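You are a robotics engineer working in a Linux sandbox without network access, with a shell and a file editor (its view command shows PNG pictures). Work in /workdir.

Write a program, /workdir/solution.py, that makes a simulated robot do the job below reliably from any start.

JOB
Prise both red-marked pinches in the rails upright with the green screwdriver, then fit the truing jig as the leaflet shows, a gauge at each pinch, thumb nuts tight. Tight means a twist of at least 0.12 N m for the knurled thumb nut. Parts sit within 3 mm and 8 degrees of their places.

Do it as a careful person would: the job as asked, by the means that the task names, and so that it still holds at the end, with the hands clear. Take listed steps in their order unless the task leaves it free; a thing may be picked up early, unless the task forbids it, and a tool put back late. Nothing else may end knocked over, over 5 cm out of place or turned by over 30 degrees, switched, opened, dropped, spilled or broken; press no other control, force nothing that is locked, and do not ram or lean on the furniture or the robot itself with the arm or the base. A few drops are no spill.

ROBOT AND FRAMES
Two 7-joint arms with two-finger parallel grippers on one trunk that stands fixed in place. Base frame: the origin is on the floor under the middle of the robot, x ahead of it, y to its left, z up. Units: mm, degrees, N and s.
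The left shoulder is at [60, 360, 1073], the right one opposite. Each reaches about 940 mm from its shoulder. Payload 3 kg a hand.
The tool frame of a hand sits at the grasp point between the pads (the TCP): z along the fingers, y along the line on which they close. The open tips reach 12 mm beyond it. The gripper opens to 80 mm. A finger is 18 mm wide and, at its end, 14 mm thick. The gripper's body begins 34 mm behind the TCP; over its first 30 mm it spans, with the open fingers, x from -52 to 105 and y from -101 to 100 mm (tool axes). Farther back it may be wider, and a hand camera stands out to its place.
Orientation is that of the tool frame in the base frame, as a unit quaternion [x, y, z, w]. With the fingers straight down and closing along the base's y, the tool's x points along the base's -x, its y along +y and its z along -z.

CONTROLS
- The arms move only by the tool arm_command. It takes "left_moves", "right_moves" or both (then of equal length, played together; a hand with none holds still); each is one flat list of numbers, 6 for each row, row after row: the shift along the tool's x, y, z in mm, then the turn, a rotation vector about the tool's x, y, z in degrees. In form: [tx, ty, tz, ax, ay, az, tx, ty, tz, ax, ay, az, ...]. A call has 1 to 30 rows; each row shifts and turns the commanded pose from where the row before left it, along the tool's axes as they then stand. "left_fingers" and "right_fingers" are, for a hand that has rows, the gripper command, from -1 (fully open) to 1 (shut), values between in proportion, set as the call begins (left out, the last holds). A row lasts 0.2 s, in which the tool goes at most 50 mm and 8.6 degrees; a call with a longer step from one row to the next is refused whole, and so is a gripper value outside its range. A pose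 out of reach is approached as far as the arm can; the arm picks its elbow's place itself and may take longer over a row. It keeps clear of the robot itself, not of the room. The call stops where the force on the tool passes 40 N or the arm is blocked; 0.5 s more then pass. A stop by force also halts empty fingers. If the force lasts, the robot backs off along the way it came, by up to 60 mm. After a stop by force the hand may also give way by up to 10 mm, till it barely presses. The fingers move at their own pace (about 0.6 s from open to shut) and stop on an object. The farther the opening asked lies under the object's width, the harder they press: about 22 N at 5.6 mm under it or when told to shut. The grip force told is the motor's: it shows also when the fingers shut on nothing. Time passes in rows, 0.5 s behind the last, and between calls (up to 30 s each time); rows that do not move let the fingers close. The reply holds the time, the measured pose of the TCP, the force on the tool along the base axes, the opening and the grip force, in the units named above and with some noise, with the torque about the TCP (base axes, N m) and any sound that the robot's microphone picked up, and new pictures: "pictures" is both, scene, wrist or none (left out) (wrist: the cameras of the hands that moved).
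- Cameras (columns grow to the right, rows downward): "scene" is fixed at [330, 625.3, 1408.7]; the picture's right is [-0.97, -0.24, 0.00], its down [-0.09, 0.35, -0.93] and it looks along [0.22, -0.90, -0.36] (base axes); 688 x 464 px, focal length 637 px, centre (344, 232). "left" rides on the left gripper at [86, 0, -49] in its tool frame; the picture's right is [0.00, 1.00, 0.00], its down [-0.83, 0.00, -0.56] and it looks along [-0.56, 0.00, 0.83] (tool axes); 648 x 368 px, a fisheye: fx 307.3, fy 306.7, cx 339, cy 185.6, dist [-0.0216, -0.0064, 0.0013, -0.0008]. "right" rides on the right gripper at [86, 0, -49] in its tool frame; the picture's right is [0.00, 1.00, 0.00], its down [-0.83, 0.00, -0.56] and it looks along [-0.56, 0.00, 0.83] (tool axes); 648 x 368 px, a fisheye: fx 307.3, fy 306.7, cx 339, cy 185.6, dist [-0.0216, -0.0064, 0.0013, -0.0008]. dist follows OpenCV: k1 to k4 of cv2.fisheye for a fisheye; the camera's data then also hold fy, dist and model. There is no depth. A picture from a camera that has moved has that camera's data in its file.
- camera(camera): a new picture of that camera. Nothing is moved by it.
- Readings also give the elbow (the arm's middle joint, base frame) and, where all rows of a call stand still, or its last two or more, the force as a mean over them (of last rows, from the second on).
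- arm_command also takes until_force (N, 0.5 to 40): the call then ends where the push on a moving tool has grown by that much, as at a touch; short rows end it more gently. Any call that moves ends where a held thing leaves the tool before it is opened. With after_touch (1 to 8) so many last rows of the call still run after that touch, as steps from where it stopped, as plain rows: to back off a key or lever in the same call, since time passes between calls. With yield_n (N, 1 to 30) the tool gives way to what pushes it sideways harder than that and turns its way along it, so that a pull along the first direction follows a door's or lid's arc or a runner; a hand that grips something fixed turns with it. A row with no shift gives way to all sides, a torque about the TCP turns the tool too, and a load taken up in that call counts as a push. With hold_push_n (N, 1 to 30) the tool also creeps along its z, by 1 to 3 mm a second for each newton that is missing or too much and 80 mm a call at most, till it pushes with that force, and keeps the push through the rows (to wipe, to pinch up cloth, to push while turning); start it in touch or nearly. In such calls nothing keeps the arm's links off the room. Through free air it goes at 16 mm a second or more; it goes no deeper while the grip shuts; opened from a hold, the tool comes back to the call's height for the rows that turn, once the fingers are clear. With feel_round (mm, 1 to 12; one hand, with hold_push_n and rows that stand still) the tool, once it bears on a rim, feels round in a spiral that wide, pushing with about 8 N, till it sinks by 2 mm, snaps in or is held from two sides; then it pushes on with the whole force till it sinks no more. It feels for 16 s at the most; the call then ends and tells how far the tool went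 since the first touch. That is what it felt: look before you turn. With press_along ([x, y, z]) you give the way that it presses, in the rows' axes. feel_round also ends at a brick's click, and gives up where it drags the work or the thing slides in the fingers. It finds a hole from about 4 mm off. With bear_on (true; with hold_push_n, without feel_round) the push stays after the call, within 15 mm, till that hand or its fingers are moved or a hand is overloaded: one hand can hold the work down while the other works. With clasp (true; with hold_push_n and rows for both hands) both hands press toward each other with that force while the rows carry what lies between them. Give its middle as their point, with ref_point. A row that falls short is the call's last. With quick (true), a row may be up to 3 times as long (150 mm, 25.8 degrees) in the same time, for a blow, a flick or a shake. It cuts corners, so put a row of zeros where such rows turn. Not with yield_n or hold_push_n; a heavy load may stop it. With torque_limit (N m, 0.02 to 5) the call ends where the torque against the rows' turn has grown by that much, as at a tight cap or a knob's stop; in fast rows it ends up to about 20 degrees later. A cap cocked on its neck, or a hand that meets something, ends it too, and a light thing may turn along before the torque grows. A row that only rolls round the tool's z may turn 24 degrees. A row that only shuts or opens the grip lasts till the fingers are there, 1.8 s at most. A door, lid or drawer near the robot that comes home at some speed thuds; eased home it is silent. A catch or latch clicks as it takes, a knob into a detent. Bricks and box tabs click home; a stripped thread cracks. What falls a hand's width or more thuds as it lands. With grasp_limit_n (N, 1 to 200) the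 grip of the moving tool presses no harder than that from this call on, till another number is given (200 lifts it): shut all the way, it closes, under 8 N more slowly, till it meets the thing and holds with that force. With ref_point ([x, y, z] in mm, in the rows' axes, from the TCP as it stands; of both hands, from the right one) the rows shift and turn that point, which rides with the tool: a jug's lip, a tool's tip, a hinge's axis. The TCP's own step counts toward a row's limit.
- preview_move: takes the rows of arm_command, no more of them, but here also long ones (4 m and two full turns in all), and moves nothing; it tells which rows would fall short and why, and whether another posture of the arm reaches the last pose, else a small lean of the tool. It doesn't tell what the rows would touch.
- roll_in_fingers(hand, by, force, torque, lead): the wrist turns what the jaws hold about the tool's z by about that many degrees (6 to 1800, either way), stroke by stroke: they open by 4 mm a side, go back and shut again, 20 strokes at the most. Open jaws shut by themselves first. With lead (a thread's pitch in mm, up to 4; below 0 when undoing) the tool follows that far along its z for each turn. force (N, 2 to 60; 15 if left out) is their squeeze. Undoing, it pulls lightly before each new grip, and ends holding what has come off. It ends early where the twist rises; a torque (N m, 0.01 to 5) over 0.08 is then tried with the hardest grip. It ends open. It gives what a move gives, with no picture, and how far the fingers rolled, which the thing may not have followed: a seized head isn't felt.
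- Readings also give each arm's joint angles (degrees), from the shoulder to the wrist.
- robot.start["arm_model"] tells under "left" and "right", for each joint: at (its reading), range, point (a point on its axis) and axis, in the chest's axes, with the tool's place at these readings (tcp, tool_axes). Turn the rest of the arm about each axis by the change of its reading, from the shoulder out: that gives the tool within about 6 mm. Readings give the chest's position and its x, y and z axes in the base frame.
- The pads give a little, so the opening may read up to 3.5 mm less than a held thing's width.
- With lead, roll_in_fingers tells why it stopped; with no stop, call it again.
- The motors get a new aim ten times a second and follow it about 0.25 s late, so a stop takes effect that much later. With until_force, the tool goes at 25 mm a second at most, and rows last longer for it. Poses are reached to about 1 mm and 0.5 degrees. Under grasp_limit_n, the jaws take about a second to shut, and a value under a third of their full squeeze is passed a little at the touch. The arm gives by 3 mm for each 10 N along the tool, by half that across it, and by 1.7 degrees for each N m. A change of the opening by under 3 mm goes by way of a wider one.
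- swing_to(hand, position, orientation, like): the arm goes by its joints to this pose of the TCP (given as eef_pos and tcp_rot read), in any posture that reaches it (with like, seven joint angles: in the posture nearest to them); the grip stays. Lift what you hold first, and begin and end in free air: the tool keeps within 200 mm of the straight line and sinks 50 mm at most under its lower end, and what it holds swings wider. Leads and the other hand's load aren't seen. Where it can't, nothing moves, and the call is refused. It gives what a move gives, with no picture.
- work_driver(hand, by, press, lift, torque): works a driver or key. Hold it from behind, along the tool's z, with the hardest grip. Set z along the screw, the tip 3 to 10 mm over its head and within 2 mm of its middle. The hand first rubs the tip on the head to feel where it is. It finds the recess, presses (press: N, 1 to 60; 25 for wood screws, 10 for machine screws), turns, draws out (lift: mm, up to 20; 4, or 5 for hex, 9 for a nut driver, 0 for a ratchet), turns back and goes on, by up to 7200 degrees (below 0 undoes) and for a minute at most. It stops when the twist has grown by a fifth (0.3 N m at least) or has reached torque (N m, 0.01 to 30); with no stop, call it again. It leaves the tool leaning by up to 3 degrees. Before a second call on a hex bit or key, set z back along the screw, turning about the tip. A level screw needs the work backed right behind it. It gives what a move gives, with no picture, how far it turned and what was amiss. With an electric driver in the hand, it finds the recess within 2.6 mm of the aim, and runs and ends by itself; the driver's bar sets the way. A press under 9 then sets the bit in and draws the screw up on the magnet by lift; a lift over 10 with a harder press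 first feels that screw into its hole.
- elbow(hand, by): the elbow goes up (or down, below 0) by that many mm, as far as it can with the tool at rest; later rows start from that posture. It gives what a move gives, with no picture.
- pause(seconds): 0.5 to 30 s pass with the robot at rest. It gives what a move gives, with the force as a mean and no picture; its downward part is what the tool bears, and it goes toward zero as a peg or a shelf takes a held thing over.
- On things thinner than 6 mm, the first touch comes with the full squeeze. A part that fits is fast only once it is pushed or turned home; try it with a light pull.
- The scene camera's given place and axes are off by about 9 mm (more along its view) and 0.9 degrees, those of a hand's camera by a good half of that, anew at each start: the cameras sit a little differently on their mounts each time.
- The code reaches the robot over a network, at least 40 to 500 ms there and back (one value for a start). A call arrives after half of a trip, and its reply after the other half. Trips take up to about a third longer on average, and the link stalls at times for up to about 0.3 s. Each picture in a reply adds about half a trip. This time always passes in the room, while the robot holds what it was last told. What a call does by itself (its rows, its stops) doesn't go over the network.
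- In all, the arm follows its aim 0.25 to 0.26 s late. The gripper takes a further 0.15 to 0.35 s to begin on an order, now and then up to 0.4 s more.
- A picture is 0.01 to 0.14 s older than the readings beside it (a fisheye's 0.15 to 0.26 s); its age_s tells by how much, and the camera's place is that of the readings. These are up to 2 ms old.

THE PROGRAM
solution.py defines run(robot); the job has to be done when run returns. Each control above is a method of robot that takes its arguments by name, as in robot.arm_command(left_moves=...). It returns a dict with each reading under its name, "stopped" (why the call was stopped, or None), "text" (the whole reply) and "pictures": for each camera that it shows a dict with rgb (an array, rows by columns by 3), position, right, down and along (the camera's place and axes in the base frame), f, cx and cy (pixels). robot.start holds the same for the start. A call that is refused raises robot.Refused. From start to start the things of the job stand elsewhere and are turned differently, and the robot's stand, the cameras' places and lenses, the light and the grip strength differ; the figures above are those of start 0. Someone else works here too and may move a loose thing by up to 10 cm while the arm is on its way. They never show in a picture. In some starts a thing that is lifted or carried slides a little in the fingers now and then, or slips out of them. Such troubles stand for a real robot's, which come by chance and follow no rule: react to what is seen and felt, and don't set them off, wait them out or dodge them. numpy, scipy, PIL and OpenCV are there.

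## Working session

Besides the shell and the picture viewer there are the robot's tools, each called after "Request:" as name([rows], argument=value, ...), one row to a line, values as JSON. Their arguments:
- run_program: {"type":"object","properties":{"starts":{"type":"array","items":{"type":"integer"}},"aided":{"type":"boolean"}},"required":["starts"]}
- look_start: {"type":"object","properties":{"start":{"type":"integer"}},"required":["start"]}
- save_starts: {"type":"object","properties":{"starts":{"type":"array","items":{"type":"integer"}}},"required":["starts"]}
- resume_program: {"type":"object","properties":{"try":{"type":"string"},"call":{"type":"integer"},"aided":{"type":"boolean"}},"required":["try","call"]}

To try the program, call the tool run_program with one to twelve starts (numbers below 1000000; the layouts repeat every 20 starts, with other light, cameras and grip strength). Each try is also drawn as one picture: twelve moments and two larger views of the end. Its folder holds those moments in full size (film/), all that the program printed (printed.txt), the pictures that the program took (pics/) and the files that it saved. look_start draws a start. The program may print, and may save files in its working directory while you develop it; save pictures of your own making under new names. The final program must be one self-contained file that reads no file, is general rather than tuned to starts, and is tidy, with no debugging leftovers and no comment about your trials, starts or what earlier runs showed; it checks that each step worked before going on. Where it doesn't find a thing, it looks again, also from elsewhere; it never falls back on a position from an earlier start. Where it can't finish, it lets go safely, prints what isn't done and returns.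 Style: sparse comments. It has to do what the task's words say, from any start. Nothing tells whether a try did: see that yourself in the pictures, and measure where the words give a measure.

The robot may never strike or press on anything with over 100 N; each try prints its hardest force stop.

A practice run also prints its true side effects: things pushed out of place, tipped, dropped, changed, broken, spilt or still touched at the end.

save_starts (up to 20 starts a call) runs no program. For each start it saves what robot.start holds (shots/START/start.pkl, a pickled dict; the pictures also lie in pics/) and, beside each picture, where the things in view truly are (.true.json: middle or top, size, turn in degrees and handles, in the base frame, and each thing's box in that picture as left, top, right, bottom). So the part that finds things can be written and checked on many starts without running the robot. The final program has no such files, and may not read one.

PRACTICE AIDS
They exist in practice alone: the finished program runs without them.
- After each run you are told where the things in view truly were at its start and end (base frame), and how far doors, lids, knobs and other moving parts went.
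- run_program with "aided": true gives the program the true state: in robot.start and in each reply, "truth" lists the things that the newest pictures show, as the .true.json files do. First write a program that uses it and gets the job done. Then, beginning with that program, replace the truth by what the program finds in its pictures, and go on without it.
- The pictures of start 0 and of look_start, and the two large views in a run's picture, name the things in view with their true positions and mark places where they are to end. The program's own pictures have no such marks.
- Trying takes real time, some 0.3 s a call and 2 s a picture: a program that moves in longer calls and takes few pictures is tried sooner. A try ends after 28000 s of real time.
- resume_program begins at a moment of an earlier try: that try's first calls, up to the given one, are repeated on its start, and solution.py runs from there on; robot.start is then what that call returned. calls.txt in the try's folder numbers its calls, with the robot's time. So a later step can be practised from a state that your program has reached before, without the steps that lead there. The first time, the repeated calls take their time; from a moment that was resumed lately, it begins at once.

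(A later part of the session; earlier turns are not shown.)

Request:
run_program(starts=[60,66,67,69,71,72,74,77,78,79], aided=true)

```text
start 60: the program ran to its end; ended at 2617 s after 1044 calls; force stops 0; side effects: none; picture: runs/019_start60/film.png
truly, at the start (base frame, mm): groove gauge middle [630.0, -203.0, 979.0], turned -90.0 degrees; groove gauge middle [630.0, -273.0, 979.0], turned -90.0 degrees; spacer middle [507.0, -335.0, 964.0], turned -8.0 degrees; spacer middle [622.0, -327.0, 964.0], turned -18.0 degrees; ball roller middle [564.0, -50.0, 979.0], turned -6.0 degrees; ball roller middle [552.0, -149.0, 973.0], turned -148.0 degrees; spacer middle [624.0, -61.0, 976.0], turned -53.0 degrees; spacer middle [492.0, -183.0, 983.0], turned 177.0 degrees; roller bridge middle [500.0, 1.0, 964.0], turned 147.0 degrees; knurled thumb nut middle [470.0, -234.0, 971.0], turned -50.0 degrees; knurled thumb nut middle [547.0, -338.0, 967.0], turned -14.0 degrees; green flat screwdriver middle [620.0, 225.0, 1070.0], turned 47.0 degrees; near pinched rail middle [588.0, 85.0, 982.0], turned to 18.0 degrees (shut -2.0, open 24.0); jig parts board middle [568.0, -238.0, 972.0], turned -90.0 degrees; far pinched rail middle [592.0, -85.0, 982.0], turned to 18.0 degrees (shut -2.0, open 24.0); jig leaflet middle [785.0, -20.0, 1093.0], turned -90.0 degrees
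truly, at the end (base frame, mm): groove gauge middle [590.0, 84.0, 990.0], turned -90.0 degrees; groove gauge middle [590.0, -85.0, 990.0], turned -90.0 degrees; spacer middle [613.0, 0.0, 995.0], turned 37.0 degrees; spacer middle [567.0, 0.0, 995.0], turned 28.0 degrees; ball roller middle [567.0, 0.0, 985.0], turned -59.0 degrees; ball roller middle [613.0, 0.0, 985.0], turned 125.0 degrees; spacer middle [567.0, 0.0, 976.0], turned -11.0 degrees; roller bridge middle [590.0, 0.0, 1004.0], turned -91.0 degrees; knurled thumb nut middle [493.0, -18.0, 967.0], turned -136.0 degrees; knurled thumb nut middle [547.0, -338.0, 967.0], turned -14.0 degrees; green flat screwdriver middle [621.0, 226.0, 1071.0], turned -171.0 degrees; vice jaw middle [358.0, 600.0, 970.0], slid to 0.0 (shut 0.0, open 80.0); jig parts board middle [567.0, -238.0, 972.0], turned -90.0 degrees
truly, parts that move: near pinched rail turns from -2 (shut) to 24 (open) degrees: 18 at the start, -1.1 to 18 on the way, -1.1 at the end; far pinched rail turns from -2 (shut) to 24 (open) degrees: 18 at the start, -0.8 to 18 on the way, -0.8 at the end; top tool cabinet drawer slides from 0 (shut) to 375 (open) mm: 0 at the start, 0 to 0 on the way, 0 at the end; vice jaw slides from 0 (shut) to 80 (open) mm: 0 at the start, 0 to 0 on the way, 0 at the end; second tool cabinet drawer slides from 0 (shut) to 375 (open) mm: 0 at the start, 0 to 0 on the way, 0 at the end; vice screw bar turns from 0 (shut) to 200 (open) degrees: 0 at the start, 0 to 0 on the way, 0 at the end; bottom right small parts cabinet drawer slides from 0 (shut) to 125 (open) mm: 0 at the start, 0 to 0 on the way, 0 at the end; third tool cabinet drawer slides from 0 (shut) to 375 (open) mm: 0 at the start, 0 to 0 on the way,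 0 at the end
Stopped: time cap. Not done: fitting a thumb nut, fitting a thumb nut, checking a gauge, checking a gauge.

start 66: the program ran to its end; ended at 1530 s after 682 calls; force stops 1, the hardest at 40 N; side effects: rail jig nut1 is still touched; picture: runs/019_start66/film.png
truly, at the start (base frame, mm): groove gauge middle [480.0, -203.0, 979.0], turned -90.0 degrees; groove gauge middle [591.0, -302.0, 973.0], turned 89.0 degrees; spacer middle [368.0, 156.0, 964.0], turned 143.0 degrees; spacer middle [380.0, -141.0, 964.0], turned 103.0 degrees; ball roller middle [500.0, -100.0, 972.0], turned -109.0 degrees; ball roller middle [499.0, -41.0, 972.0], turned 117.0 degrees; spacer middle [348.0, -342.0, 964.0], turned 158.0 degrees; spacer middle [523.0, -263.0, 964.0], turned 90.0 degrees; roller bridge middle [377.0, 227.0, 964.0], turned -54.0 degrees; knurled thumb nut middle [440.0, -203.0, 986.0], turned -90.0 degrees; knurled thumb nut middle [531.0, -337.0, 967.0], turned 27.0 degrees; green flat screwdriver middle [470.0, 225.0, 1070.0], turned 47.0 degrees; near pinched rail middle [438.0, 85.0, 982.0], turned to 18.0 degrees (shut -2.0, open 24.0); jig leaflet middle [635.0, -20.0, 1093.0], turned -90.0 degrees; far pinched rail middle [442.0, -85.0, 982.0], turned to 18.0 degrees (shut -2.0, open 24.0); jig parts board middle [418.0, -238.0, 972.0], turned -90.0 degrees
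truly, at the end (base frame, mm): groove gauge middle [440.0, 84.0, 990.0], turned -90.0 degrees; groove gauge middle [440.0, -85.0, 990.0], turned 90.0 degrees; spacer middle [417.0, 0.0, 976.0], turned 64.0 degrees; ball roller middle [463.0, 0.0, 985.0], turned -77.0 degrees; ball roller middle [417.0, 0.0, 985.0], turned 117.0 degrees; spacer middle [463.0, -1.0, 995.0], turned -142.0 degrees; spacer middle [417.0, 0.0, 995.0], turned 89.0 degrees; roller bridge middle [439.0, 0.0, 1004.0], turned -90.0 degrees; knurled thumb nut middle [417.0, 0.0, 1016.0], turned 138.0 degrees; knurled thumb nut middle [530.0, -337.0, 1013.0], turned 27.0 degrees; jig parts board middle [417.0, -238.0, 972.0], turned -90.0 degrees; green flat screwdriver middle [470.0, 226.0, 1070.0], turned -82.0 degrees; jig leaflet middle [635.0, -20.0, 1093.0], turned -90.0 degrees; top tool cabinet drawer middle [421.0, -20.0, 872.0], slid to 0.0 (shut 0.0, open 375.0); second tool cabinet drawer middle [421.0, -20.0, 779.0], slid to 0.0 (shut 0.0, open 375.0)
truly, parts that move: near pinched rail turns from -2 (shut) to 24 (open) degrees: 18 at the start, -1.5 to 18 on the way, -1.5 at the end; far pinched rail turns from -2 (shut) to 24 (open) degrees: 18 at the start, 0.6 to 18 on the way, 0.6 at the end; top tool cabinet drawer slides from 0 (shut) to 375 (open) mm: 0 at the start, 0 to 0 on the way, 0 at the end; second tool cabinet drawer slides from 0 (shut) to 375 (open) mm: 0 at the start, 0 to 0 on the way, 0 at the end; vice jaw slides from 0 (shut) to 80 (open) mm: 0 at the start, 0 to 0 on the way, 0 at the end; bottom right small parts cabinet drawer slides from 0 (shut) to 125 (open) mm: 0 at the start, 0 to 0 on the way, 0 at the end; third tool cabinet drawer slides from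 0 (shut) to 375 (open) mm: 0 at the start, 0 to 0 on the way, 0 at the end
Stopped: there was no free place for the thumb nut. Not done: fitting a thumb nut, checking a gauge, checking a gauge.
The right hand is not clear: there was no free place for the thumb nut.

start 67: the program ran to its end; ended at 1584 s after 758 calls; force stops 0; side effects: none; picture: runs/019_start67/film.png
truly, at the start (base frame, mm): groove gauge middle [562.0, -190.0, 973.0], turned 108.0 degrees; groove gauge middle [515.0, -347.0, 979.0], turned -93.0 degrees; spacer middle [378.0, -76.0, 964.0], turned 31.0 degrees; spacer middle [402.0, -223.0, 964.0], turned 25.0 degrees; ball roller middle [419.0, -26.0, 965.0], turned -163.0 degrees; ball roller middle [612.0, -343.0, 965.0], turned -3.0 degrees; spacer middle [512.0, 35.0, 976.0], turned -48.0 degrees; spacer middle [365.0, -382.0, 964.0], turned -72.0 degrees; roller bridge middle [416.0, 184.0, 964.0], turned 6.0 degrees; knurled thumb nut middle [431.0, -132.0, 971.0], turned -89.0 degrees; knurled thumb nut middle [413.0, -340.0, 986.0], turned -46.0 degrees; green flat screwdriver middle [520.0, 175.0, 1070.0], turned 47.0 degrees; near pinched rail middle [488.0, 35.0, 982.0], turned to 18.0 degrees (shut -2.0, open 24.0); jig parts board middle [454.0, -309.0, 972.0], turned -93.0 degrees; jig leaflet middle [685.0, -70.0, 1093.0], turned -90.0 degrees; far pinched rail middle [492.0, -135.0, 982.0], turned to 18.0 degrees (shut -2.0, open 24.0)
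truly, at the end (base frame, mm): groove gauge middle [490.0, 35.0, 990.0], turned 90.0 degrees; groove gauge middle [490.0, -136.0, 990.0], turned -90.0 degrees; spacer middle [467.0, -50.0, 995.0], turned 84.0 degrees; ball roller middle [467.0, -50.0, 985.0], turned -178.0 degrees; ball roller middle [513.0, -50.0, 985.0], turned -94.0 degrees; spacer middle [513.0, -51.0, 995.0], turned -128.0 degrees; roller bridge middle [490.0, -50.0, 1004.0], turned 90.0 degrees; knurled thumb nut middle [467.0, -50.0, 1016.0], turned 66.0 degrees; knurled thumb nut middle [513.0, -50.0, 1016.0], turned -45.0 degrees; green flat screwdriver middle [519.0, 176.0, 1070.0], turned 24.0 degrees; jig parts board middle [454.0, -309.0, 972.0], turned -93.0 degrees; vice jaw middle [258.0, 550.0, 970.0], slid to 0.0 (shut 0.0, open 80.0); vice screw bar middle [183.0, 550.0, 946.0], turned to 0.0 degrees (shut 0.0, open 200.0)
truly, parts that move: near pinched rail turns from -2 (shut) to 24 (open) degrees: 18 at the start, -0.5 to 18 on the way, -0.5 at the end; far pinched rail turns from -2 (shut) to 24 (open) degrees: 18 at the start, -0.8 to 18 on the way, -0.8 at the end; top tool cabinet drawer slides from 0 (shut) to 375 (open) mm: 0 at the start, 0 to 0 on the way, 0 at the end; second tool cabinet drawer slides from 0 (shut) to 375 (open) mm: 0 at the start, 0 to 0 on the way, 0 at the end; vice jaw slides from 0 (shut) to 80 (open) mm: 0 at the start, 0 to 0 on the way, 0 at the end; vice screw bar turns from 0 (shut) to 200 (open) degrees: 0 at the start, 0 to 0 on the way, 0 at the end; bottom right small parts cabinet drawer slides from 0 (shut) to 125 (open) mm: 0 at the start, 0 to 0 on the way, 0 at the end; bottom third small parts cabinet drawer slides from 0 (shut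) to 125 (open) mm: 0 at the start, 0 to 0 on the way, 0 at the end
Done: both pinches are upright and the jig is fitted.

start 69: the program ran to its end; ended at 1409 s after 719 calls; force stops 0; side effects: none; picture: runs/019_start69/film.png
truly, at the start (base frame, mm): groove gauge middle [580.0, -203.0, 979.0], turned -90.0 degrees; groove gauge middle [735.0, -276.0, 973.0], turned -166.0 degrees; spacer middle [603.0, -156.0, 964.0], turned -164.0 degrees; spacer middle [510.0, 46.0, 976.0], turned 84.0 degrees; ball roller middle [423.0, 52.0, 965.0], turned 61.0 degrees; ball roller middle [430.0, -93.0, 965.0], turned -87.0 degrees; spacer middle [417.0, -157.0, 964.0], turned -126.0 degrees; spacer middle [613.0, -76.0, 964.0], turned -24.0 degrees; roller bridge middle [459.0, 104.0, 964.0], turned 105.0 degrees; knurled thumb nut middle [517.0, -157.0, 967.0], turned 31.0 degrees; knurled thumb nut middle [554.0, -326.0, 967.0], turned 97.0 degrees; green flat screwdriver middle [570.0, 225.0, 1070.0], turned 47.0 degrees; near pinched rail middle [538.0, 85.0, 982.0], turned to 18.0 degrees (shut -2.0, open 24.0); jig leaflet middle [735.0, -20.0, 1093.0], turned -90.0 degrees; far pinched rail middle [542.0, -85.0, 982.0], turned to 18.0 degrees (shut -2.0, open 24.0); jig parts board middle [518.0, -238.0, 972.0], turned -90.0 degrees
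truly, at the end (base frame, mm): groove gauge middle [540.0, 85.0, 989.0], turned -90.0 degrees; groove gauge middle [540.0, -84.0, 990.0], turned 90.0 degrees; spacer middle [563.0, 0.0, 995.0], turned -157.0 degrees; spacer middle [517.0, 0.0, 976.0], turned 65.0 degrees; ball roller middle [517.0, 0.0, 985.0], turned 46.0 degrees; ball roller middle [563.0, 0.0, 985.0], turned -57.0 degrees; spacer middle [517.0, 0.0, 995.0], turned -125.0 degrees; roller bridge middle [540.0, 0.0, 1004.0], turned 90.0 degrees; knurled thumb nut middle [517.0, 0.0, 1016.0], turned -82.0 degrees; knurled thumb nut middle [563.0, 0.0, 1016.0], turned 159.0 degrees; green flat screwdriver middle [568.0, 225.0, 1071.0], turned 30.0 degrees; jig parts board middle [518.0, -238.0, 972.0], turned -90.0 degrees
truly, parts that move: near pinched rail turns from -2 (shut) to 24 (open) degrees: 18 at the start, -0.2 to 18 on the way, -0.2 at the end; far pinched rail turns from -2 (shut) to 24 (open) degrees: 18 at the start, -0.8 to 18 on the way, -0.8 at the end; top tool cabinet drawer slides from 0 (shut) to 375 (open) mm: 0 at the start, 0 to 0 on the way, 0 at the end; vice jaw slides from 0 (shut) to 80 (open) mm: 0 at the start, 0 to 0 on the way, 0 at the end; second tool cabinet drawer slides from 0 (shut) to 375 (open) mm: 0 at the start, 0 to 0 on the way, 0 at the end; vice screw bar turns from 0 (shut) to 200 (open) degrees: 0 at the start, 0 to 0 on the way, 0 at the end; bottom right small parts cabinet drawer slides from 0 (shut) to 125 (open) mm: 0 at the start, 0 to 0 on the way, 0 at the end; third tool cabinet drawer slides from 0 (shut) to 375 (open) mm: 0 at the start, 0 to 0 on the way, 0 at the end
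Done: both pinches are upright and the jig is fitted.

start 71: the program ran to its end; ended at 1721 s after 898 calls; force stops 0; side effects: none; picture: runs/019_start71/film.png
truly, at the start (base frame, mm): groove gauge middle [580.0, -253.0, 979.0], turned -90.0 degrees; groove gauge middle [580.0, -323.0, 979.0], turned -90.0 degrees; spacer middle [506.0, -152.0, 976.0], turned -139.0 degrees; spacer middle [509.0, 22.0, 976.0], turned -165.0 degrees; ball roller middle [430.0, 12.0, 965.0], turned 9.0 degrees; ball roller middle [654.0, -350.0, 965.0], turned 155.0 degrees; spacer middle [571.0, -142.0, 976.0], turned -102.0 degrees; spacer middle [422.0, -195.0, 964.0], turned -66.0 degrees; roller bridge middle [453.0, 63.0, 964.0], turned 122.0 degrees; knurled thumb nut middle [424.0, -236.0, 971.0], turned 96.0 degrees; knurled thumb nut middle [469.0, -383.0, 971.0], turned 1.0 degrees; green flat screwdriver middle [570.0, 175.0, 1070.0], turned 47.0 degrees; near pinched rail middle [538.0, 35.0, 982.0], turned to 18.0 degrees (shut -2.0, open 24.0); far pinched rail middle [542.0, -135.0, 982.0], turned to 18.0 degrees (shut -2.0, open 24.0); jig leaflet middle [735.0, -70.0, 1093.0], turned -90.0 degrees; jig parts board middle [518.0, -288.0, 972.0], turned -90.0 degrees
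truly, at the end (base frame, mm): groove gauge middle [540.0, 35.0, 990.0], turned -90.0 degrees; groove gauge middle [540.0, -134.0, 990.0], turned -90.0 degrees; spacer middle [517.0, -50.0, 976.0], turned -165.0 degrees; spacer middle [563.0, -50.0, 995.0], turned -164.0 degrees; ball roller middle [517.0, -50.0, 985.0], turned -21.0 degrees; ball roller middle [563.0, -50.0, 985.0], turned 66.0 degrees; spacer middle [517.0, -50.0, 995.0], turned -67.0 degrees; roller bridge middle [539.0, -50.0, 1004.0], turned 89.0 degrees; knurled thumb nut middle [517.0, -50.0, 1016.0], turned 138.0 degrees; knurled thumb nut middle [563.0, -50.0, 1016.0], turned 78.0 degrees; green flat screwdriver middle [569.0, 174.0, 1071.0], turned 22.0 degrees; vice jaw middle [308.0, 550.0, 970.0], slid to 0.0 (shut 0.0, open 80.0); jig parts board middle [518.0, -288.0, 972.0], turned -90.0 degrees
truly, parts that move: near pinched rail turns from -2 (shut) to 24 (open) degrees: 18 at the start, -1.4 to 18 on the way, -1.4 at the end; far pinched rail turns from -2 (shut) to 24 (open) degrees: 18 at the start, -0.5 to 18 on the way, -0.5 at the end; top tool cabinet drawer slides from 0 (shut) to 375 (open) mm: 0 at the start, 0 to 0 on the way, 0 at the end; vice jaw slides from 0 (shut) to 80 (open) mm: 0 at the start, 0 to 0 on the way, 0 at the end; vice screw bar turns from 0 (shut) to 200 (open) degrees: 0 at the start, 0 to 0 on the way, 0 at the end; second tool cabinet drawer slides from 0 (shut) to 375 (open) mm: 0 at the start, 0 to 0 on the way, 0 at the end; bottom right small parts cabinet drawer slides from 0 (shut) to 125 (open) mm: 0 at the start, 0 to 0 on the way, 0 at the end; third tool cabinet drawer slides from 0 (shut) to 375 (open) mm: 0 at the start, 0 to 0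 on the way, 0 at the end
Done: both pinches are upright and the jig is fitted.

start 72: the program ran to its end; ended at 886 s after 553 calls; force stops 0; side effects: none; picture: runs/019_start72/film.png
truly, at the start (base frame, mm): groove gauge middle [570.0, -195.0, 979.0], turned -91.0 degrees; groove gauge middle [654.0, -270.0, 973.0], turned 104.0 degrees; spacer middle [658.0, -329.0, 964.0], turned -160.0 degrees; spacer middle [584.0, -332.0, 964.0], turned -72.0 degrees; ball roller middle [411.0, -225.0, 977.0], turned 92.0 degrees; ball roller middle [478.0, -75.0, 965.0], turned 42.0 degrees; spacer middle [473.0, -280.0, 983.0], turned -16.0 degrees; spacer middle [413.0, -120.0, 964.0], turned -161.0 degrees; roller bridge middle [434.0, 65.0, 964.0], turned -13.0 degrees; knurled thumb nut middle [523.0, -149.0, 977.0], turned 166.0 degrees; knurled thumb nut middle [550.0, -342.0, 972.0], turned 169.0 degrees; green flat screwdriver middle [570.0, 225.0, 1070.0], turned 47.0 degrees; near pinched rail middle [538.0, 85.0, 982.0], turned to 18.0 degrees (shut -2.0, open 24.0); jig leaflet middle [735.0, -20.0, 1093.0], turned -90.0 degrees; far pinched rail middle [542.0, -85.0, 982.0], turned to 18.0 degrees (shut -2.0, open 24.0); top tool cabinet drawer middle [521.0, -20.0, 872.0], slid to 0.0 (shut 0.0, open 375.0)
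truly, at the end (base frame, mm): groove gauge middle [540.0, 85.0, 990.0], turned -90.0 degrees; groove gauge middle [540.0, -85.0, 990.0], turned 90.0 degrees; spacer middle [658.0, -329.0, 964.0], turned -160.0 degrees; spacer middle [584.0, -332.0, 964.0], turned -72.0 degrees; ball roller middle [411.0, -225.0, 977.0], turned 92.0 degrees; ball roller middle [517.0, 0.0, 985.0], turned 41.0 degrees; spacer middle [563.0, 0.0, 976.0], turned -65.0 degrees; spacer middle [517.0, 0.0, 976.0], turned -160.0 degrees; roller bridge middle [434.0, 65.0, 964.0], turned -13.0 degrees; knurled thumb nut middle [523.0, -149.0, 976.0], turned 166.0 degrees; knurled thumb nut middle [550.0, -342.0, 972.0], turned 169.0 degrees; green flat screwdriver middle [571.0, 224.0, 1070.0], turned 84.0 degrees; vice jaw middle [308.0, 600.0, 970.0], slid to 0.0 (shut 0.0, open 80.0); jig parts board middle [507.0, -229.0, 972.0], turned -91.0 degrees
truly, parts that move: near pinched rail turns from -2 (shut) to 24 (open) degrees: 18 at the start, -0.8 to 18 on the way, -0.8 at the end; far pinched rail turns from -2 (shut) to 24 (open) degrees: 18 at the start, -0.7 to 18 on the way, -0.7 at the end; top tool cabinet drawer slides from 0 (shut) to 375 (open) mm: 0 at the start, 0 to 0 on the way, 0 at the end; vice jaw slides from 0 (shut) to 80 (open) mm: 0 at the start, 0 to 0 on the way, 0 at the end; vice screw bar turns from 0 (shut) to 200 (open) degrees: 0 at the start, 0 to 0 on the way, 0 at the end; second tool cabinet drawer slides from 0 (shut) to 375 (open) mm: 0 at the start, 0 to 0 on the way, 0 at the end; bottom right small parts cabinet drawer slides from 0 (shut) to 125 (open) mm: 0 at the start, 0 to 0 on the way, 0 at the end
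Stopped: a roller was not found. Not done: fitting a roller, fitting a spacer, fitting a spacer, fitting a bridge, fitting a thumb nut, fitting a thumb nut, checking a gauge, checking a gauge.

start 74: the program ran to its end; ended at 1480 s after 868 calls; force stops 0; side effects: none; picture: runs/019_start74/film.png
truly, at the start (base frame, mm): groove gauge middle [566.0, -154.0, 968.0], turned 125.0 degrees; groove gauge middle [562.0, -326.0, 973.0], turned -56.0 degrees; spacer middle [564.0, -13.0, 964.0], turned 92.0 degrees; spacer middle [602.0, -275.0, 964.0], turned -69.0 degrees; ball roller middle [374.0, -113.0, 965.0], turned -16.0 degrees; ball roller middle [365.0, -221.0, 970.0], turned -18.0 degrees; spacer middle [459.0, -92.0, 976.0], turned 165.0 degrees; spacer middle [507.0, 15.0, 978.0], turned -108.0 degrees; roller bridge middle [373.0, 121.0, 964.0], turned 6.0 degrees; knurled thumb nut middle [450.0, -174.0, 986.0], turned -73.0 degrees; knurled thumb nut middle [502.0, -335.0, 967.0], turned -25.0 degrees; green flat screwdriver middle [520.0, 225.0, 1070.0], turned 47.0 degrees; near pinched rail middle [488.0, 85.0, 982.0], turned to 18.0 degrees (shut -2.0, open 24.0); jig leaflet middle [685.0, -20.0, 1093.0], turned -90.0 degrees; jig parts board middle [468.0, -238.0, 972.0], turned -90.0 degrees; far pinched rail middle [492.0, -85.0, 982.0], turned to 18.0 degrees (shut -2.0, open 24.0)
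truly, at the end (base frame, mm): groove gauge middle [391.0, 31.0, 968.0], turned 90.0 degrees; groove gauge middle [490.0, 87.0, 990.0], turned -90.0 degrees; spacer middle [564.0, -13.0, 964.0], turned 92.0 degrees; spacer middle [602.0, -275.0, 964.0], turned -69.0 degrees; ball roller middle [374.0, -113.0, 965.0], turned -16.0 degrees; ball roller middle [365.0, -221.0, 970.0], turned -18.0 degrees; spacer middle [459.0, -92.0, 976.0], turned 165.0 degrees; spacer middle [507.0, 15.0, 978.0], turned -108.0 degrees; roller bridge middle [373.0, 121.0, 964.0], turned 6.0 degrees; knurled thumb nut middle [450.0, -174.0, 986.0], turned -73.0 degrees; knurled thumb nut middle [502.0, -335.0, 967.0], turned -25.0 degrees; green flat screwdriver middle [519.0, 225.0, 1070.0], turned 33.0 degrees; far pinched rail middle [494.0, -85.0, 982.0], turned to -1.4 degrees (shut -2.0, open 24.0); jig parts board middle [468.0, -238.0, 972.0], turned -90.0 degrees; jig leaflet middle [689.0, -16.0, 1093.0], turned -89.0 degrees
truly, parts that move: near pinched rail turns from -2 (shut) to 24 (open) degrees: 18 at the start, -1.4 to 18 on the way, -1.4 at the end; far pinched rail turns from -2 (shut) to 24 (open) degrees: 18 at the start, -1.4 to 18 on the way, -1.4 at the end; top tool cabinet drawer slides from 0 (shut) to 375 (open) mm: 0 at the start, 0 to 0 on the way, 0 at the end; second tool cabinet drawer slides from 0 (shut) to 375 (open) mm: 0 at the start, 0 to 0 on the way, 0 at the end; vice jaw slides from 0 (shut) to 80 (open) mm: 0 at the start, 0 to 0 on the way, 0 at the end; bottom right small parts cabinet drawer slides from 0 (shut) to 125 (open) mm: 0 at the start, 0 to 0 on the way, 0 at the end; vice screw bar turns from 0 (shut) to 200 (open) degrees: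 0 at the start, 0 to 0 on the way, 0 at the end
Stopped: a gauge could not be fitted. Not done: fitting a gauge, fitting a spacer, fitting a spacer, fitting a roller, fitting a roller, fitting a spacer, fitting a spacer, fitting a bridge, fitting a thumb nut, fitting a thumb nut, checking a gauge, checking a gauge.

start 77: the program ran to its end; ended at 866 s after 639 calls; force stops 0; side effects: none; picture: runs/019_start77/film.png
truly, at the start (base frame, mm): groove gauge middle [600.0, -271.0, 973.0], turned -4.0 degrees; groove gauge middle [543.0, -312.0, 973.0], turned -73.0 degrees; spacer middle [355.0, 65.0, 964.0], turned -122.0 degrees; spacer middle [486.0, -258.0, 983.0], turned 155.0 degrees; ball roller middle [359.0, -331.0, 965.0], turned 124.0 degrees; ball roller middle [387.0, -84.0, 974.0], turned 117.0 degrees; spacer middle [458.0, 43.0, 978.0], turned -108.0 degrees; spacer middle [459.0, -16.0, 978.0], turned -124.0 degrees; roller bridge middle [381.0, 172.0, 964.0], turned -83.0 degrees; knurled thumb nut middle [471.0, -125.0, 979.0], turned 38.0 degrees; knurled thumb nut middle [462.0, -333.0, 967.0], turned -61.0 degrees; green flat screwdriver middle [470.0, 225.0, 1070.0], turned 47.0 degrees; jig leaflet middle [635.0, -20.0, 1093.0], turned -90.0 degrees; near pinched rail middle [438.0, 85.0, 982.0], turned to 18.0 degrees (shut -2.0, open 24.0); far pinched rail middle [442.0, -85.0, 982.0], turned to 18.0 degrees (shut -2.0, open 24.0); jig parts board middle [418.0, -238.0, 972.0], turned -90.0 degrees
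truly, at the end (base frame, mm): groove gauge middle [440.0, 84.0, 990.0], turned 90.0 degrees; groove gauge middle [478.0, -328.0, 975.0], turned -126.0 degrees; spacer middle [355.0, 65.0, 964.0], turned -122.0 degrees; spacer middle [486.0, -258.0, 983.0], turned 155.0 degrees; ball roller middle [359.0, -331.0, 965.0], turned 124.0 degrees; ball roller middle [387.0, -84.0, 974.0], turned 117.0 degrees; spacer middle [458.0, 43.0, 978.0], turned -108.0 degrees; spacer middle [459.0, -16.0, 978.0], turned -124.0 degrees; roller bridge middle [381.0, 172.0, 964.0], turned -83.0 degrees; knurled thumb nut middle [471.0, -125.0, 979.0], turned 38.0 degrees; knurled thumb nut middle [445.0, -340.0, 967.0], turned -70.0 degrees; green flat screwdriver middle [469.0, 224.0, 1071.0], turned 25.0 degrees; jig parts board middle [418.0, -238.0, 972.0], turned -90.0 degrees; vice jaw middle [208.0, 600.0, 970.0], slid to 0.0 (shut 0.0, open 80.0)
truly, parts that move: near pinched rail turns from -2 (shut) to 24 (open) degrees: 18 at the start, -1 to 18 on the way, -1 at the end; far pinched rail turns from -2 (shut) to 24 (open) degrees: 18 at the start, -1.4 to 18 on the way, -1.4 at the end; top tool cabinet drawer slides from 0 (shut) to 375 (open) mm: 0 at the start, 0 to 0 on the way, 0 at the end; vice jaw slides from 0 (shut) to 80 (open) mm: 0 at the start, 0 to 0 on the way, 0 at the end; second tool cabinet drawer slides from 0 (shut) to 375 (open) mm: 0 at the start, 0 to 0 on the way, 0 at the end; bottom right small parts cabinet drawer slides from 0 (shut) to 125 (open) mm: 0 at the start, 0 to 0 on the way, 0 at the end; bottom third small parts cabinet drawer slides from 0 (shut) to 125 (open) mm: 0 at the start, 0 to 0 on the way, 0 at the end; middle right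 small parts cabinet drawer slides from 0 (shut) to 125 (open) mm: 0 at the start, 0 to 0 on the way, 0 at the end
Stopped: a gauge was not found. Not done: fitting a gauge, fitting a spacer, fitting a spacer, fitting a roller, fitting a roller, fitting a spacer, fitting a spacer, fitting a bridge, fitting a thumb nut, fitting a thumb nut, checking a gauge, checking a gauge.

start 78: the program ran to its end; ended at 2468 s after 1486 calls; force stops 2, the hardest at 57 N; side effects: none; picture: runs/019_start78/film.png
truly, at the start (base frame, mm): groove gauge middle [496.0, -194.0, 973.0], turned 70.0 degrees; groove gauge middle [524.0, -379.0, 973.0], turned -22.0 degrees; spacer middle [580.0, -328.0, 964.0], turned 25.0 degrees; spacer middle [410.0, -111.0, 976.0], turned 26.0 degrees; ball roller middle [356.0, 68.0, 965.0], turned -116.0 degrees; ball roller middle [440.0, -384.0, 965.0], turned -59.0 degrees; spacer middle [527.0, -284.0, 969.0], turned -93.0 degrees; spacer middle [321.0, -187.0, 964.0], turned 50.0 degrees; roller bridge middle [388.0, 216.0, 964.0], turned 27.0 degrees; knurled thumb nut middle [399.0, -298.0, 986.0], turned -168.0 degrees; knurled thumb nut middle [440.0, -323.0, 986.0], turned -90.0 degrees; green flat screwdriver middle [470.0, 175.0, 1070.0], turned 47.0 degrees; jig parts board middle [418.0, -288.0, 972.0], turned -90.0 degrees; near pinched rail middle [438.0, 35.0, 982.0], turned to 18.0 degrees (shut -2.0, open 24.0); jig leaflet middle [635.0, -70.0, 1093.0], turned -90.0 degrees; far pinched rail middle [442.0, -135.0, 982.0], turned to 18.0 degrees (shut -2.0, open 24.0)
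truly, at the end (base frame, mm): groove gauge middle [440.0, 36.0, 990.0], turned 90.0 degrees; groove gauge middle [440.0, -135.0, 990.0], turned -90.0 degrees; spacer middle [417.0, -50.0, 995.0], turned 10.0 degrees; ball roller middle [462.0, -50.0, 985.0], turned -83.0 degrees; ball roller middle [417.0, -50.0, 985.0], turned -151.0 degrees; spacer middle [527.0, -284.0, 969.0], turned -93.0 degrees; roller bridge middle [388.0, 216.0, 964.0], turned 27.0 degrees; knurled thumb nut middle [399.0, -298.0, 986.0], turned -168.0 degrees; knurled thumb nut middle [440.0, -323.0, 986.0], turned -90.0 degrees; green flat screwdriver middle [471.0, 176.0, 1071.0], turned -166.0 degrees; jig parts board middle [418.0, -288.0, 972.0], turned -90.0 degrees; vice jaw middle [208.0, 550.0, 970.0], slid to 0.0 (shut 0.0, open 80.0)
truly, parts that move: near pinched rail turns from -2 (shut) to 24 (open) degrees: 18 at the start, -1.5 to 18 on the way, -1.5 at the end; far pinched rail turns from -2 (shut) to 24 (open) degrees: 18 at the start, -0.7 to 18 on the way, -0.7 at the end; top tool cabinet drawer slides from 0 (shut) to 375 (open) mm: 0 at the start, 0 to 0 on the way, 0 at the end; vice jaw slides from 0 (shut) to 80 (open) mm: 0 at the start, 0 to 0 on the way, 0 at the end; second tool cabinet drawer slides from 0 (shut) to 375 (open) mm: 0 at the start, 0 to 0 on the way, 0 at the end; bottom right small parts cabinet drawer slides from 0 (shut) to 125 (open) mm: 0 at the start, 0 to 0 on the way, 0 at the end; vice screw bar turns from 0 (shut) to 200 (open) degrees: 0 at the start, 0 to 0 on the way, 0 at the end; third tool cabinet drawer slides from 0 (shut) to 375 (open) mm: 0 at the start, 0 to 0 on the way, 0 at the end
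Stopped: a spacer could not be fitted. Not done: fitting a spacer, fitting a bridge, fitting a thumb nut, fitting a thumb nut, checking a gauge, checking a gauge.

start 79: the program ran to its end; ended at 1863 s after 1044 calls; force stops 9, the hardest at 46 N; side effects: none; picture: runs/019_start79/film.png
truly, at the start (base frame, mm): groove gauge middle [530.0, -253.0, 979.0], turned -90.0 degrees; groove gauge middle [530.0, -382.0, 973.0], turned -67.0 degrees; spacer middle [564.0, -240.0, 964.0], turned 76.0 degrees; spacer middle [425.0, -112.0, 964.0], turned 154.0 degrees; ball roller middle [481.0, -196.0, 978.0], turned -171.0 degrees; ball roller middle [385.0, -118.0, 965.0], turned 54.0 degrees; spacer middle [596.0, -338.0, 964.0], turned 27.0 degrees; spacer middle [465.0, -71.0, 976.0], turned -134.0 degrees; roller bridge middle [409.0, 157.0, 964.0], turned 8.0 degrees; knurled thumb nut middle [447.0, -299.0, 986.0], turned 9.0 degrees; knurled thumb nut middle [366.0, -344.0, 967.0], turned 13.0 degrees; green flat screwdriver middle [520.0, 175.0, 1070.0], turned 47.0 degrees; jig parts board middle [468.0, -288.0, 972.0], turned -90.0 degrees; far pinched rail middle [492.0, -135.0, 982.0], turned to 18.0 degrees (shut -2.0, open 24.0); near pinched rail middle [488.0, 35.0, 982.0], turned to 18.0 degrees (shut -2.0, open 24.0); jig leaflet middle [687.0, -56.0, 1093.0], turned -90.0 degrees
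truly, at the end (base frame, mm): groove gauge middle [490.0, 35.0, 990.0], turned -90.0 degrees; groove gauge middle [393.0, -47.0, 968.0], turned -91.0 degrees; spacer middle [564.0, -240.0, 964.0], turned 76.0 degrees; spacer middle [425.0, -112.0, 964.0], turned 154.0 degrees; ball roller middle [481.0, -196.0, 978.0], turned -171.0 degrees; ball roller middle [385.0, -118.0, 965.0], turned 54.0 degrees; spacer middle [596.0, -338.0, 964.0], turned 27.0 degrees; spacer middle [465.0, -71.0, 976.0], turned -134.0 degrees; roller bridge middle [409.0, 157.0, 964.0], turned 8.0 degrees; knurled thumb nut middle [448.0, -299.0, 986.0], turned 9.0 degrees; knurled thumb nut middle [366.0, -344.0, 967.0], turned 13.0 degrees; green flat screwdriver middle [521.0, 176.0, 1071.0], turned -145.0 degrees; jig parts board middle [469.0, -288.0, 972.0], turned -90.0 degrees; far pinched rail middle [494.0, -135.0, 982.0], turned to -1.1 degrees (shut -2.0, open 24.0); vice jaw middle [258.0, 550.0, 970.0], slid to 0.0 (shut 0.0, open 80.0)
truly, parts that move: far pinched rail turns from -2 (shut) to 24 (open) degrees: 18 at the start, -1.1 to 18 on the way, -1.1 at the end; near pinched rail turns from -2 (shut) to 24 (open) degrees: 18 at the start, -0.7 to 18 on the way, -0.7 at the end; top tool cabinet drawer slides from 0 (shut) to 375 (open) mm: 0 at the start, 0 to 0 on the way, 0 at the end; second tool cabinet drawer slides from 0 (shut) to 375 (open) mm: 0 at the start, 0 to 0 on the way, 0 at the end; vice jaw slides from 0 (shut) to 80 (open) mm: 0 at the start, 0 to 0 on the way, 0 at the end; vice screw bar turns from 0 (shut) to 200 (open) degrees: 0 at the start, 0 to 0 on the way, 0 at the end; bottom third small parts cabinet drawer slides from 0 (shut) to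 125 (open) mm: 0 at the start, 0 to 0 on the way, 0 at the end
Stopped: a gauge could not be fitted. Not done: fitting a gauge, fitting a spacer, fitting a spacer, fitting a roller, fitting a roller, fitting a spacer, fitting a spacer, fitting a bridge, fitting a thumb nut, fitting a thumb nut, checking a gauge, checking a gauge.
```

```bash
cd /workdir; mkdir -p data/r019; for d in runs/019_start*; do n=${d##*start}; mkdir -p data/r019/$n; cp $d/*.pkl $d/log.txt data/r019/$n/; done; tail -qn1 data/r019/*/log.txt; f() { sed -n "/stow/,\$p" data/r019/$1/log.txt | grep -v "elbow\|stow" | sed 's/np.float64//g; s/  */ /g; s/; the commanded pose is now the measured one//' | cut -c1-150; }; declare -f f > /tmp/f.sh; f 60 | tail -42 | head -30; echo; f 66 | tail -22
```

```text
2617 end: real 2696 s, cpu 184 s, 174 pictures
1529 end: real 1904 s, cpu 166 s, 118 pictures
1583 end: real 1991 s, cpu 146 s, 148 pictures
1409 end: real 1840 s, cpu 147 s, 132 pictures
1720 end: real 2119 s, cpu 172 s, 187 pictures
 886 end: real 1180 s, cpu 109 s, 125 pictures
1480 end: real 1868 s, cpu 186 s, 165 pictures
 866 end: real 1309 s, cpu 162 s, 166 pictures
2467 end: real 2704 s, cpu 402 s, 361 pictures
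1863 end: real 2219 s, cpu 188 s, 176 pictures
2043 twist -0.01 0.0 35.3
2045 twist -0.01 -0.03 34.5
2048 twist -0.01 0.0 34.8
2050 twist -0.01 -0.06 34.8
2053 roll [-0.1 -0.1 0.9] None 900.0
2118 twist -0.03 0.0 35.2
2120 twist -0.03 -0.02 34.7
2122 twist -0.03 0.0 34.8
2124 twist -0.03 -0.03 35.4
2137 sits thumb nut 0.41 [ 0.3 -0.7 0.2] 2.8 TRUE[-0.1 0.7 0.6] t180
2142 inspect thumb nut right [-23.1 -0.6 44. ] 2 0.38 TRUE[0.2 0.6 0.2] t180
2142 grasp right 0.9 [ -1.1 0.6 0. -27.3] [-0. 0. 7.6] 33.97152528259449 True
2147 hover 0.35 [-0.2 0.1 0. ]
2157 unscrew [ 567.8 -0.1 1021.9] 21.0 it has come off its thread and is still held
2169 picked -0.5 20.9 [ 0.1 -0. 6.9]
2171 load 0.28 [ 1.6 0. -0. ] TRUE[-0.5 -0.2 -0.2] t179
2175 down 0.4 of 11.0 [-0.1 0.4]
2175 roll [ 0. -0. 1.2] None 1140.0
2242 twist 0.0 0.02 35.6
2244 twist 0.0 -0.01 36.0
2246 twist 0.0 0.01 35.1
2248 twist 0.0 0.01 35.3
2252 roll [ 0.3 -0.2 1.1] None 900.0
2316 twist -0.02 0.02 35.5
2318 twist -0.02 -0.01 34.7
2320 twist -0.02 -0.04 34.9
2323 twist -0.02 0.02 35.4
2326 roll [-0.1 0.3 2.5] None 900.0
2390 twist -0.02 -0.04 35.3
2392 twist -0.02 -0.01 35.1

1496 no route right [ 40.7 -339.3 74.9] [ -2.2 -1.6 0. 126.1] 0
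1496 no route right [ 24.3 -377.8 59.8] [ -5.6 -12.7 0. 156.1] 0.21
1504 !! right stopped in row 6 (right hand): the arm was blocked (forearm on something outside); the commanded pose is now t [ 465.7 -314.8 1027.1]
1504 no route right [ 21.3 -300.3 59.8] [-13.8 -1.5 0. 96.1] 0
1511 inspect thumb nut right [ 90.5 -336.5 -4.5] 0 0.44 TRUE[ 0.9 -0.4 -0.3] t0
1511 grasp right 0.4 [ 0. 0. 0. 90.] [-0. -0. 6.7] 33.95663780125435 True
1518 hover 0.45 [0.3 0.3 0. ]
1529 picked 1.2 21.1 [ 0. -0. 7.9]
1529 no route right [23. 0. 78.4] [ 0. -0.1 0. 30. ] 0
1529 no route right [-97.9 -79.7 28.4] [ 0. 0. 0. 90.] 0
1529 no route right [-97.8 -43.7 28.4] [ 0. 0. 0. 45.] 0
1529 no route right [-97.7 64.3 28.4] [ 0. 0. 0. 90.] 0
1529 no route right [-97.9 -79.7 28.4] [ 0. 0. 0. 45.] 0
1529 no route right [ -97.9 -115.7 28.4] [ 0. 0. 0. 90.] 0.14
1529 no route right [-97.8 -43.7 28.4] [0. 0. 0. 0.] 0
1529 no route right [-97.9 -79.7 28.4] [ 0. 0. 0. 90.] 0
1529 no route right [-97.8 -43.7 28.4] [ 0. 0. 0. 45.] 0
1529 no route right [-97.7 64.3 28.4] [ 0. 0. 0. 90.] 0
1529 no route right [-97.9 -79.7 28.4] [ 0. 0. 0. 45.] 0
1529 no route right [ -97.9 -115.7 28.4] [ 0. 0. 0. 90.] 0.14
1529 no route right [-97.8 -43.7 28.4] [0. 0. 0. 0.] 0
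1529 end: real 1904 s, cpu 166 s, 118 pictures
```

```bash
cd /workdir; . /tmp/f.sh; for n in 60 66 67 69 71; do echo "== $n"; f $n | grep -E "roll \[|twist" | awk '/twist/{printf " %s(%s)", $4, $3; next} {printf "\n%s", $0}' | sed 's/the twist at the wrist rose to the torque asked for/TORQUE/' | head -12; echo; done; f 66 | tail -32 | head -11; grep -c . runs/019_start66/calls.txt; tail -75 runs/019_start66/calls.txt | head -30 | tr '\n' ';'
```

```text
== 60

1459 roll [0.3 1. 0.8] None 960.0 -0.01(0.01) -0.02(0.01) -0.02(0.01) -0.01(0.01)
1533 roll [-0.1 0.6 0.8] None 900.0 0.0(-0.01) 0.04(-0.01) -0.01(-0.01) -0.05(-0.01)
1607 roll [-0.1 0.3 0.7] None 900.0 -0.02(-0.03) 0.01(-0.03) 0.02(-0.03) 0.03(-0.03)
1682 roll [ 0.2 -0.3 1.1] None 900.0 0.01(0.0) 0.01(0.0) 0.0(0.0) 0.0(0.0)
1756 roll [-0.1 0.6 0.8] None 900.0 0.05(0.0) 0.01(0.0) 0.0(0.0) 0.01(0.0)
1830 roll [-0. 0.7 1.6] None 900.0 -0.04(0.03) -0.02(0.03) -0.01(0.03) 0.04(0.03)
1905 roll [0.3 0.6 2. ] None 900.0 0.0(0.01) 0.01(0.01) 0.01(0.01) -0.05(0.01)
1979 roll [0.2 1.2 1.3] None 900.0 0.0(-0.01) -0.03(-0.01) 0.0(-0.01) -0.06(-0.01)
2053 roll [-0.1 -0.1 0.9] None 900.0 0.0(-0.03) -0.02(-0.03) 0.0(-0.03) -0.03(-0.03)
2175 roll [ 0. -0. 1.2] None 1140.0 0.02(0.0) -0.01(0.0) 0.01(0.0) 0.01(0.0)
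2252 roll [ 0.3 -0.2 1.1] None 900.0 0.02(-0.02) -0.01(-0.02) -0.04(-0.02) 0.02(-0.02)

== 66

1301 roll [ 0.7 -0.2 4.7] None 980.0
1301 roll [ 0.4 -0.2 2.7] None 890.0 0.7([-0.2) 0.18(-0.01) 0.27(-0.01)
== 67

1157 roll [-0.5 0.4 4.9] None 1150.0
1157 roll [0.1 0. 1.7] None 900.0 0.2([0.3) 0.19(0.13) 0.16(0.13) 0.15(0.13) 0.09(0.13) 0.3([0.) 0.18(-0.02) 0.19(-0.02)
1395 roll [-0.1 0.1 4. ] None 960.0
1395 roll [-0.1 0.2 0.9] None 900.0 0.1([) 0.28(0.05)
== 69

1014 roll [ 0.6 -1.2 4.2] None 1110.0
1014 roll [ 0.5 -0.9 1.3] None 1080.0 0.1([) 0.2(0.03) 0.18(0.03) 0.03(0.03) 0.05(0.03)
1222 roll [ 0.7 -1.8 4.3] None 1110.0 0.1([1.5) 0.18(0.0) 0.13(0.0) 0.1(0.0) 0.05(0.0)
== 71

1261 roll [ 0.4 -0. 3.5] None 1140.0
1261 roll [ 0.4 -0.7 1.2] None 900.0 0.5([) 0.21(0.05) 0.26(0.05)
1522 roll [-0. -0.4 4.2] None 1150.0
1522 roll [ 0.2 -0.2 1.7] None 890.0 0.1([0.6) 0.28(0.06)
1277 hover 0.57 [-0. 0.3 0. ]
1289 picked -0.0 20.8 [-0.3 0. 6.7]
1294 load 0.4 [ 1. -0. -0.] TRUE[-0.3 -0. 0.3] t1
1301 down 8.3 of 11.0 [0.4 0. ]
1301 roll [ 0.7 -0.2 4.7] None 980.0
1301 roll [ 0.4 -0.2 2.7] None 890.0
1301 roll [-0.2 0.7 1.3] the twist at the wrist rose to the torque asked for 365.0
1470 twist -0.01 0.18 33.9
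1472 twist -0.01 0.27 33.4
1492 sits thumb nut 0.25 [ 0.5 -0.2 1.3] 1.7 TRUE[-0.2 0.3 -0.6] t0
1496 no route right [ 40.7 -339.3 74.9] [ -2.2 -1.6 0. 126.1] 0
682
608 1234.0 s preview_move;609 1242.0 s arm_command;610 1242.4 s camera;611 1244.1 s elbow;612 1248.2 s arm_command;613 1254.6 s arm_command;614 1256.0 s elbow;615 1257.8 s elbow;616 1259.7 s elbow;617 1260.5 s preview_move;618 1263.8 s arm_command;619 1264.2 s camera;620 1266.1 s elbow;621 1266.5 s preview_move;622 1269.7 s arm_command;623 1270.1 s camera;624 1273.6 s arm_command;625 1275.0 s elbow;626 1275.4 s preview_move;627 1277.3 s arm_command;628 1277.8 s camera;629 1280.0 s arm_command;630 1281.5 s arm_command;631 1283.0 s arm_command;632 1285.1 s arm_command;633 1287.4 s arm_command;634 1289.9 s arm_command;635 1291.3 s elbow;636 1291.8 s preview_move;637 1294.7 s arm_command;
```

```bash
cd /workdir; . /tmp/f.sh; f 60 | grep -v "twist\|roll \[" | sed -n '/inspect thumb/,$p' | head -24; for n in 67 71; do f $n | grep "thumb\|load.*t1[0-9][0-9]" | cut -c1-90 ; done;  grep -a "elbow" data/r019/66/log.txt | tail -22 | sed 's/  */ /g' | head -14
```

```text
1257 inspect thumb nut right [-120.4 -234.4 -1. ] 90 0.18 TRUE[0.5 0.5 0.3] t90
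1257 no grasp 
1257 drag ('right', array([ 0., 0., 0., 90.]), array([ 0., 0., 23.]), array([ -4.2, -23.6, 0. ]))
1276 dragged [ -4.9 -23.3 -0.1] [0.7 1.5 7.1] None
1289 inspect thumb nut right [-123.6 -257.2 -1.2] 90 0.23 TRUE[-0.3 0.3 0.4] t90
1289 no grasp 
1289 drag ('right', array([ 0., 0., 0., 60.]), array([ 0., 0., 23.]), array([ -0., -24., 0.]))
1306 dragged [ 0.9 -23. 0.3] [0.5 1.9 6.6] None
1320 inspect thumb nut right [-125.1 -278.8 -0.8] 86 0.19 TRUE[0.3 0.9 0.1] t90
1320 no grasp 
1320 drag ('right', array([ 0., 0., 0., 60.]), array([ 0. , 0. , 23.5]), array([ -0., -24., 0.]))
1336 dragged [ 1.1 -23.1 -1. ] [0.9 1.1 7.6] None
1349 inspect thumb nut right [-124.4 -301.2 -1. ] 90 0.34 TRUE[-0.4 0.3 0.3] t90
1349 grasp right 13.7 [11.5 9.6 0. 39.8] [-2.5 0. 9.3] 27.970979644757282 False
1356 hover -0.02 [0. 0.8 0. ]
1364 inspect thumb nut right [-123.8 -301. -1. ] 90 0.08 TRUE[-1. 0.1 0.3] t90
1364 grasp right 24.0 [-0. -0. 0. 37.7] [-2.5 0. 13.2] 27.000000000000004 False
1371 hover -0.17 [-0.2 2.1 0. ]
1379 pick failed 1.3 20.1
1392 inspect thumb nut right [-124.2 -300.4 -0.6] 89 0.37 TRUE[ 0.3 -0.6 -0.1] t90
1392 grasp right 16.8 [-17.8 24.1 0. 36.4] [-5. 0. 11.8] 27.961103634585168 False
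1398 hover 0.21 [1.2 0.5 0. ]
1408 picked 0.8 20.3 [-5.4 -0. 12.7]
1416 set down [-98.3 5.6 0.4] 26 33 [-0.8 1.4 0.1]
1097 inspect thumb nut right [-60.8 -81.6 -0.9] 78 0.25 TRUE[ 1.8 -0.1 -0.3] t90
1136 inspect thumb nut right [-103.9 11.1 -4.5] 0 0.49 TRUE[-0.1 -0.9 -0.6] t0
1365 sits thumb nut 0.34 [0.4 0. 0.7] 2.6 TRUE[-0.4 0.2 -0.3] t0
1372 inspect thumb nut right [ -77.2 -289.1 14.5] 0 0.37 TRUE[ 0.1 0.3 -0.6] t0
1566 sits thumb nut 0.37 [-0. 0. 0.8] 2.4 TRUE[ 0. 0.2 -0.4] t0
1130 inspect thumb nut right [-115.3 -187.1 -1.1] 88 0.24 TRUE[-0.2 0.6 0.4] t90
1171 inspect thumb nut right [-106.5 16.5 -4.5] 0 0.41 TRUE[-0.1 -0.9 -0.2] t0
1196 inspect thumb nut right [ -70.5 -333.4 -1. ] 90 0.31 TRUE[ 0. -0. 0.3] t90
1236 inspect thumb nut right [-107.1 18. -4.5] 0 0.4 TRUE[ 0.5 -0.5 -0.2] t0
1434 sits thumb nut 0.26 [ 0.4 -0. 0.3] 2.3 TRUE[-0.1 -0.4 0.5] t0
1445 search thumb nut 0 3 [(array([-132.8, -8.2, 0.4]), 0.35)] 
1454 inspect thumb nut right [-133. -7.9 0.9] 39 0.35 TRUE[ 0.4 -0.5 -0.7] t37
1492 inspect thumb nut right [-98.2 41.7 -4.5] 0 0.41 TRUE[ 0.6 -0.2 -0.2] t0
1704 sits thumb nut 0.36 [ 0.2 -0.5 0.3] 1.7 TRUE[0.2 0.1 0.5] t0
 700 elbow left [ -39.2 337.5 1383.3] [ -22.9 362.8 1386.7] None
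 771 elbow right [-114.6 -399.1 1346.2] [-116.2 -396.4 1345.4] None
 896 elbow right [ -8.3 -313.5 1389. ] [ 4.3 -326.1 1393.9] None
1132 elbow right [ 31.6 -143.3 1315.8] [ 89.9 -180.9 1342.6] None
1167 elbow left [ -10.3 480.9 1368.2] [ -28.1 453.8 1374. ] None
1173 elbow right [ 108.6 -518.8 1354. ] [ 63.9 -498.3 1368.6] None
1225 elbow left [ 184.4 389.4 1373.5] [ 142.8 352.4 1390.1] None
1230 elbow left [ 142. 416.3 1384.1] [ 87.3 359.2 1399.4] None
1242 elbow left [ 280.9 352.7 1313.4] [ 254.4 335.5 1335.4] None
1254 elbow right [ 48. -500.4 1367.5] [ 49.4 -503.3 1368. ] None
1254 elbow right [ 49. -500.6 1367.4] [ 49.4 -503.3 1368. ] None
1254 elbow right [ 49. -500.6 1367.4] [ 49.4 -503.3 1368. ] None
1263 elbow right [ 119. -428.3 1386.8] [ 104.6 -409.8 1393.5] None
1273 elbow right [ 114.1 -435.9 1385.9] [ 102.3 -414. 1391.1] None
```

```bash
cd /workdir; . /tmp/f.sh; f 60 | grep -v "twist\|roll \[" | sed -n '/^1416/,$p' | head -9;  ls runs/019_start60/pics | wc -l; ls runs/019_start60/pics | tail -30 | tr '\n' ' '; grep camera runs/019_start60/calls.txt | tail -16 | tr '\n' ';'; cat runs/019_start60/pics/$(ls runs/019_start60/pics | grep json | tail -1) | head -c 600
```

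```text
1416 set down [-98.3 5.6 0.4] 26 33 [-0.8 1.4 0.1]
1429 inspect thumb nut right [-100. 3.8 -4.5] 0 0.5 TRUE[ 0.2 0.2 -0.2] t180
1429 grasp right 1.5 [0. 0. 0. 0.] [ 0. -0. 6.7] 33.94617199456006 True
1438 hover 0.52 [0.7 0.1 0. ]
1448 picked -1.0 21.2 [0.6 0. 5.9]
1451 load 0.27 [ 1.3 -0. -0. ] TRUE[0.8 0.3 0.2] t180
1459 down 0.6 of 11.0 [-0.1 -0.6]
2137 sits thumb nut 0.41 [ 0.3 -0.7 0.2] 2.8 TRUE[-0.1 0.7 0.6] t180
2142 inspect thumb nut right [-23.1 -0.6 44. ] 2 0.38 TRUE[0.2 0.6 0.2] t180
354
881_right.json 881_right.png 885_right.json 885_right.png 888_right.json 888_right.png 891_right.json 891_right.png 894_right.json 894_right.png 898_right.json 898_right.png 909_right.json 909_right.png 912_right.json 912_right.png 915_right.json 915_right.png 919_right.json 919_right.png 932_right.json 932_right.png 935_right.json 935_right.png 938_right.json 938_right.png 942_right.json 942_right.png 951_right.json 951_right.png 840 1371.3 s camera;850 1386.2 s camera;853 1389.6 s camera;856 1392.6 s camera;860 1398.8 s camera;873 1422.6 s camera;876 1427.0 s camera;879 1430.0 s camera;883 1438.8 s camera;891 1451.3 s camera;974 2134.8 s camera;977 2137.9 s camera;980 2140.4 s camera;983 2143.2 s camera;987 2147.8 s camera;998 2172.1 s camera;{"position": [481.4, 0.0, 1097.6], "right": [0.0054, 1.0, 0.0001], "down": [0.8322, -0.0044, 0.5544], "along": [0.5544, -0.0028, -0.8322], "f": 307.3, "cx": 339.0, "cy": 185.6, "fy": 306.7, "dist": [-0.0216, -0.0064, 0.0013, -0.0008], "model": "fisheye", "age_s": 0.238}
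```

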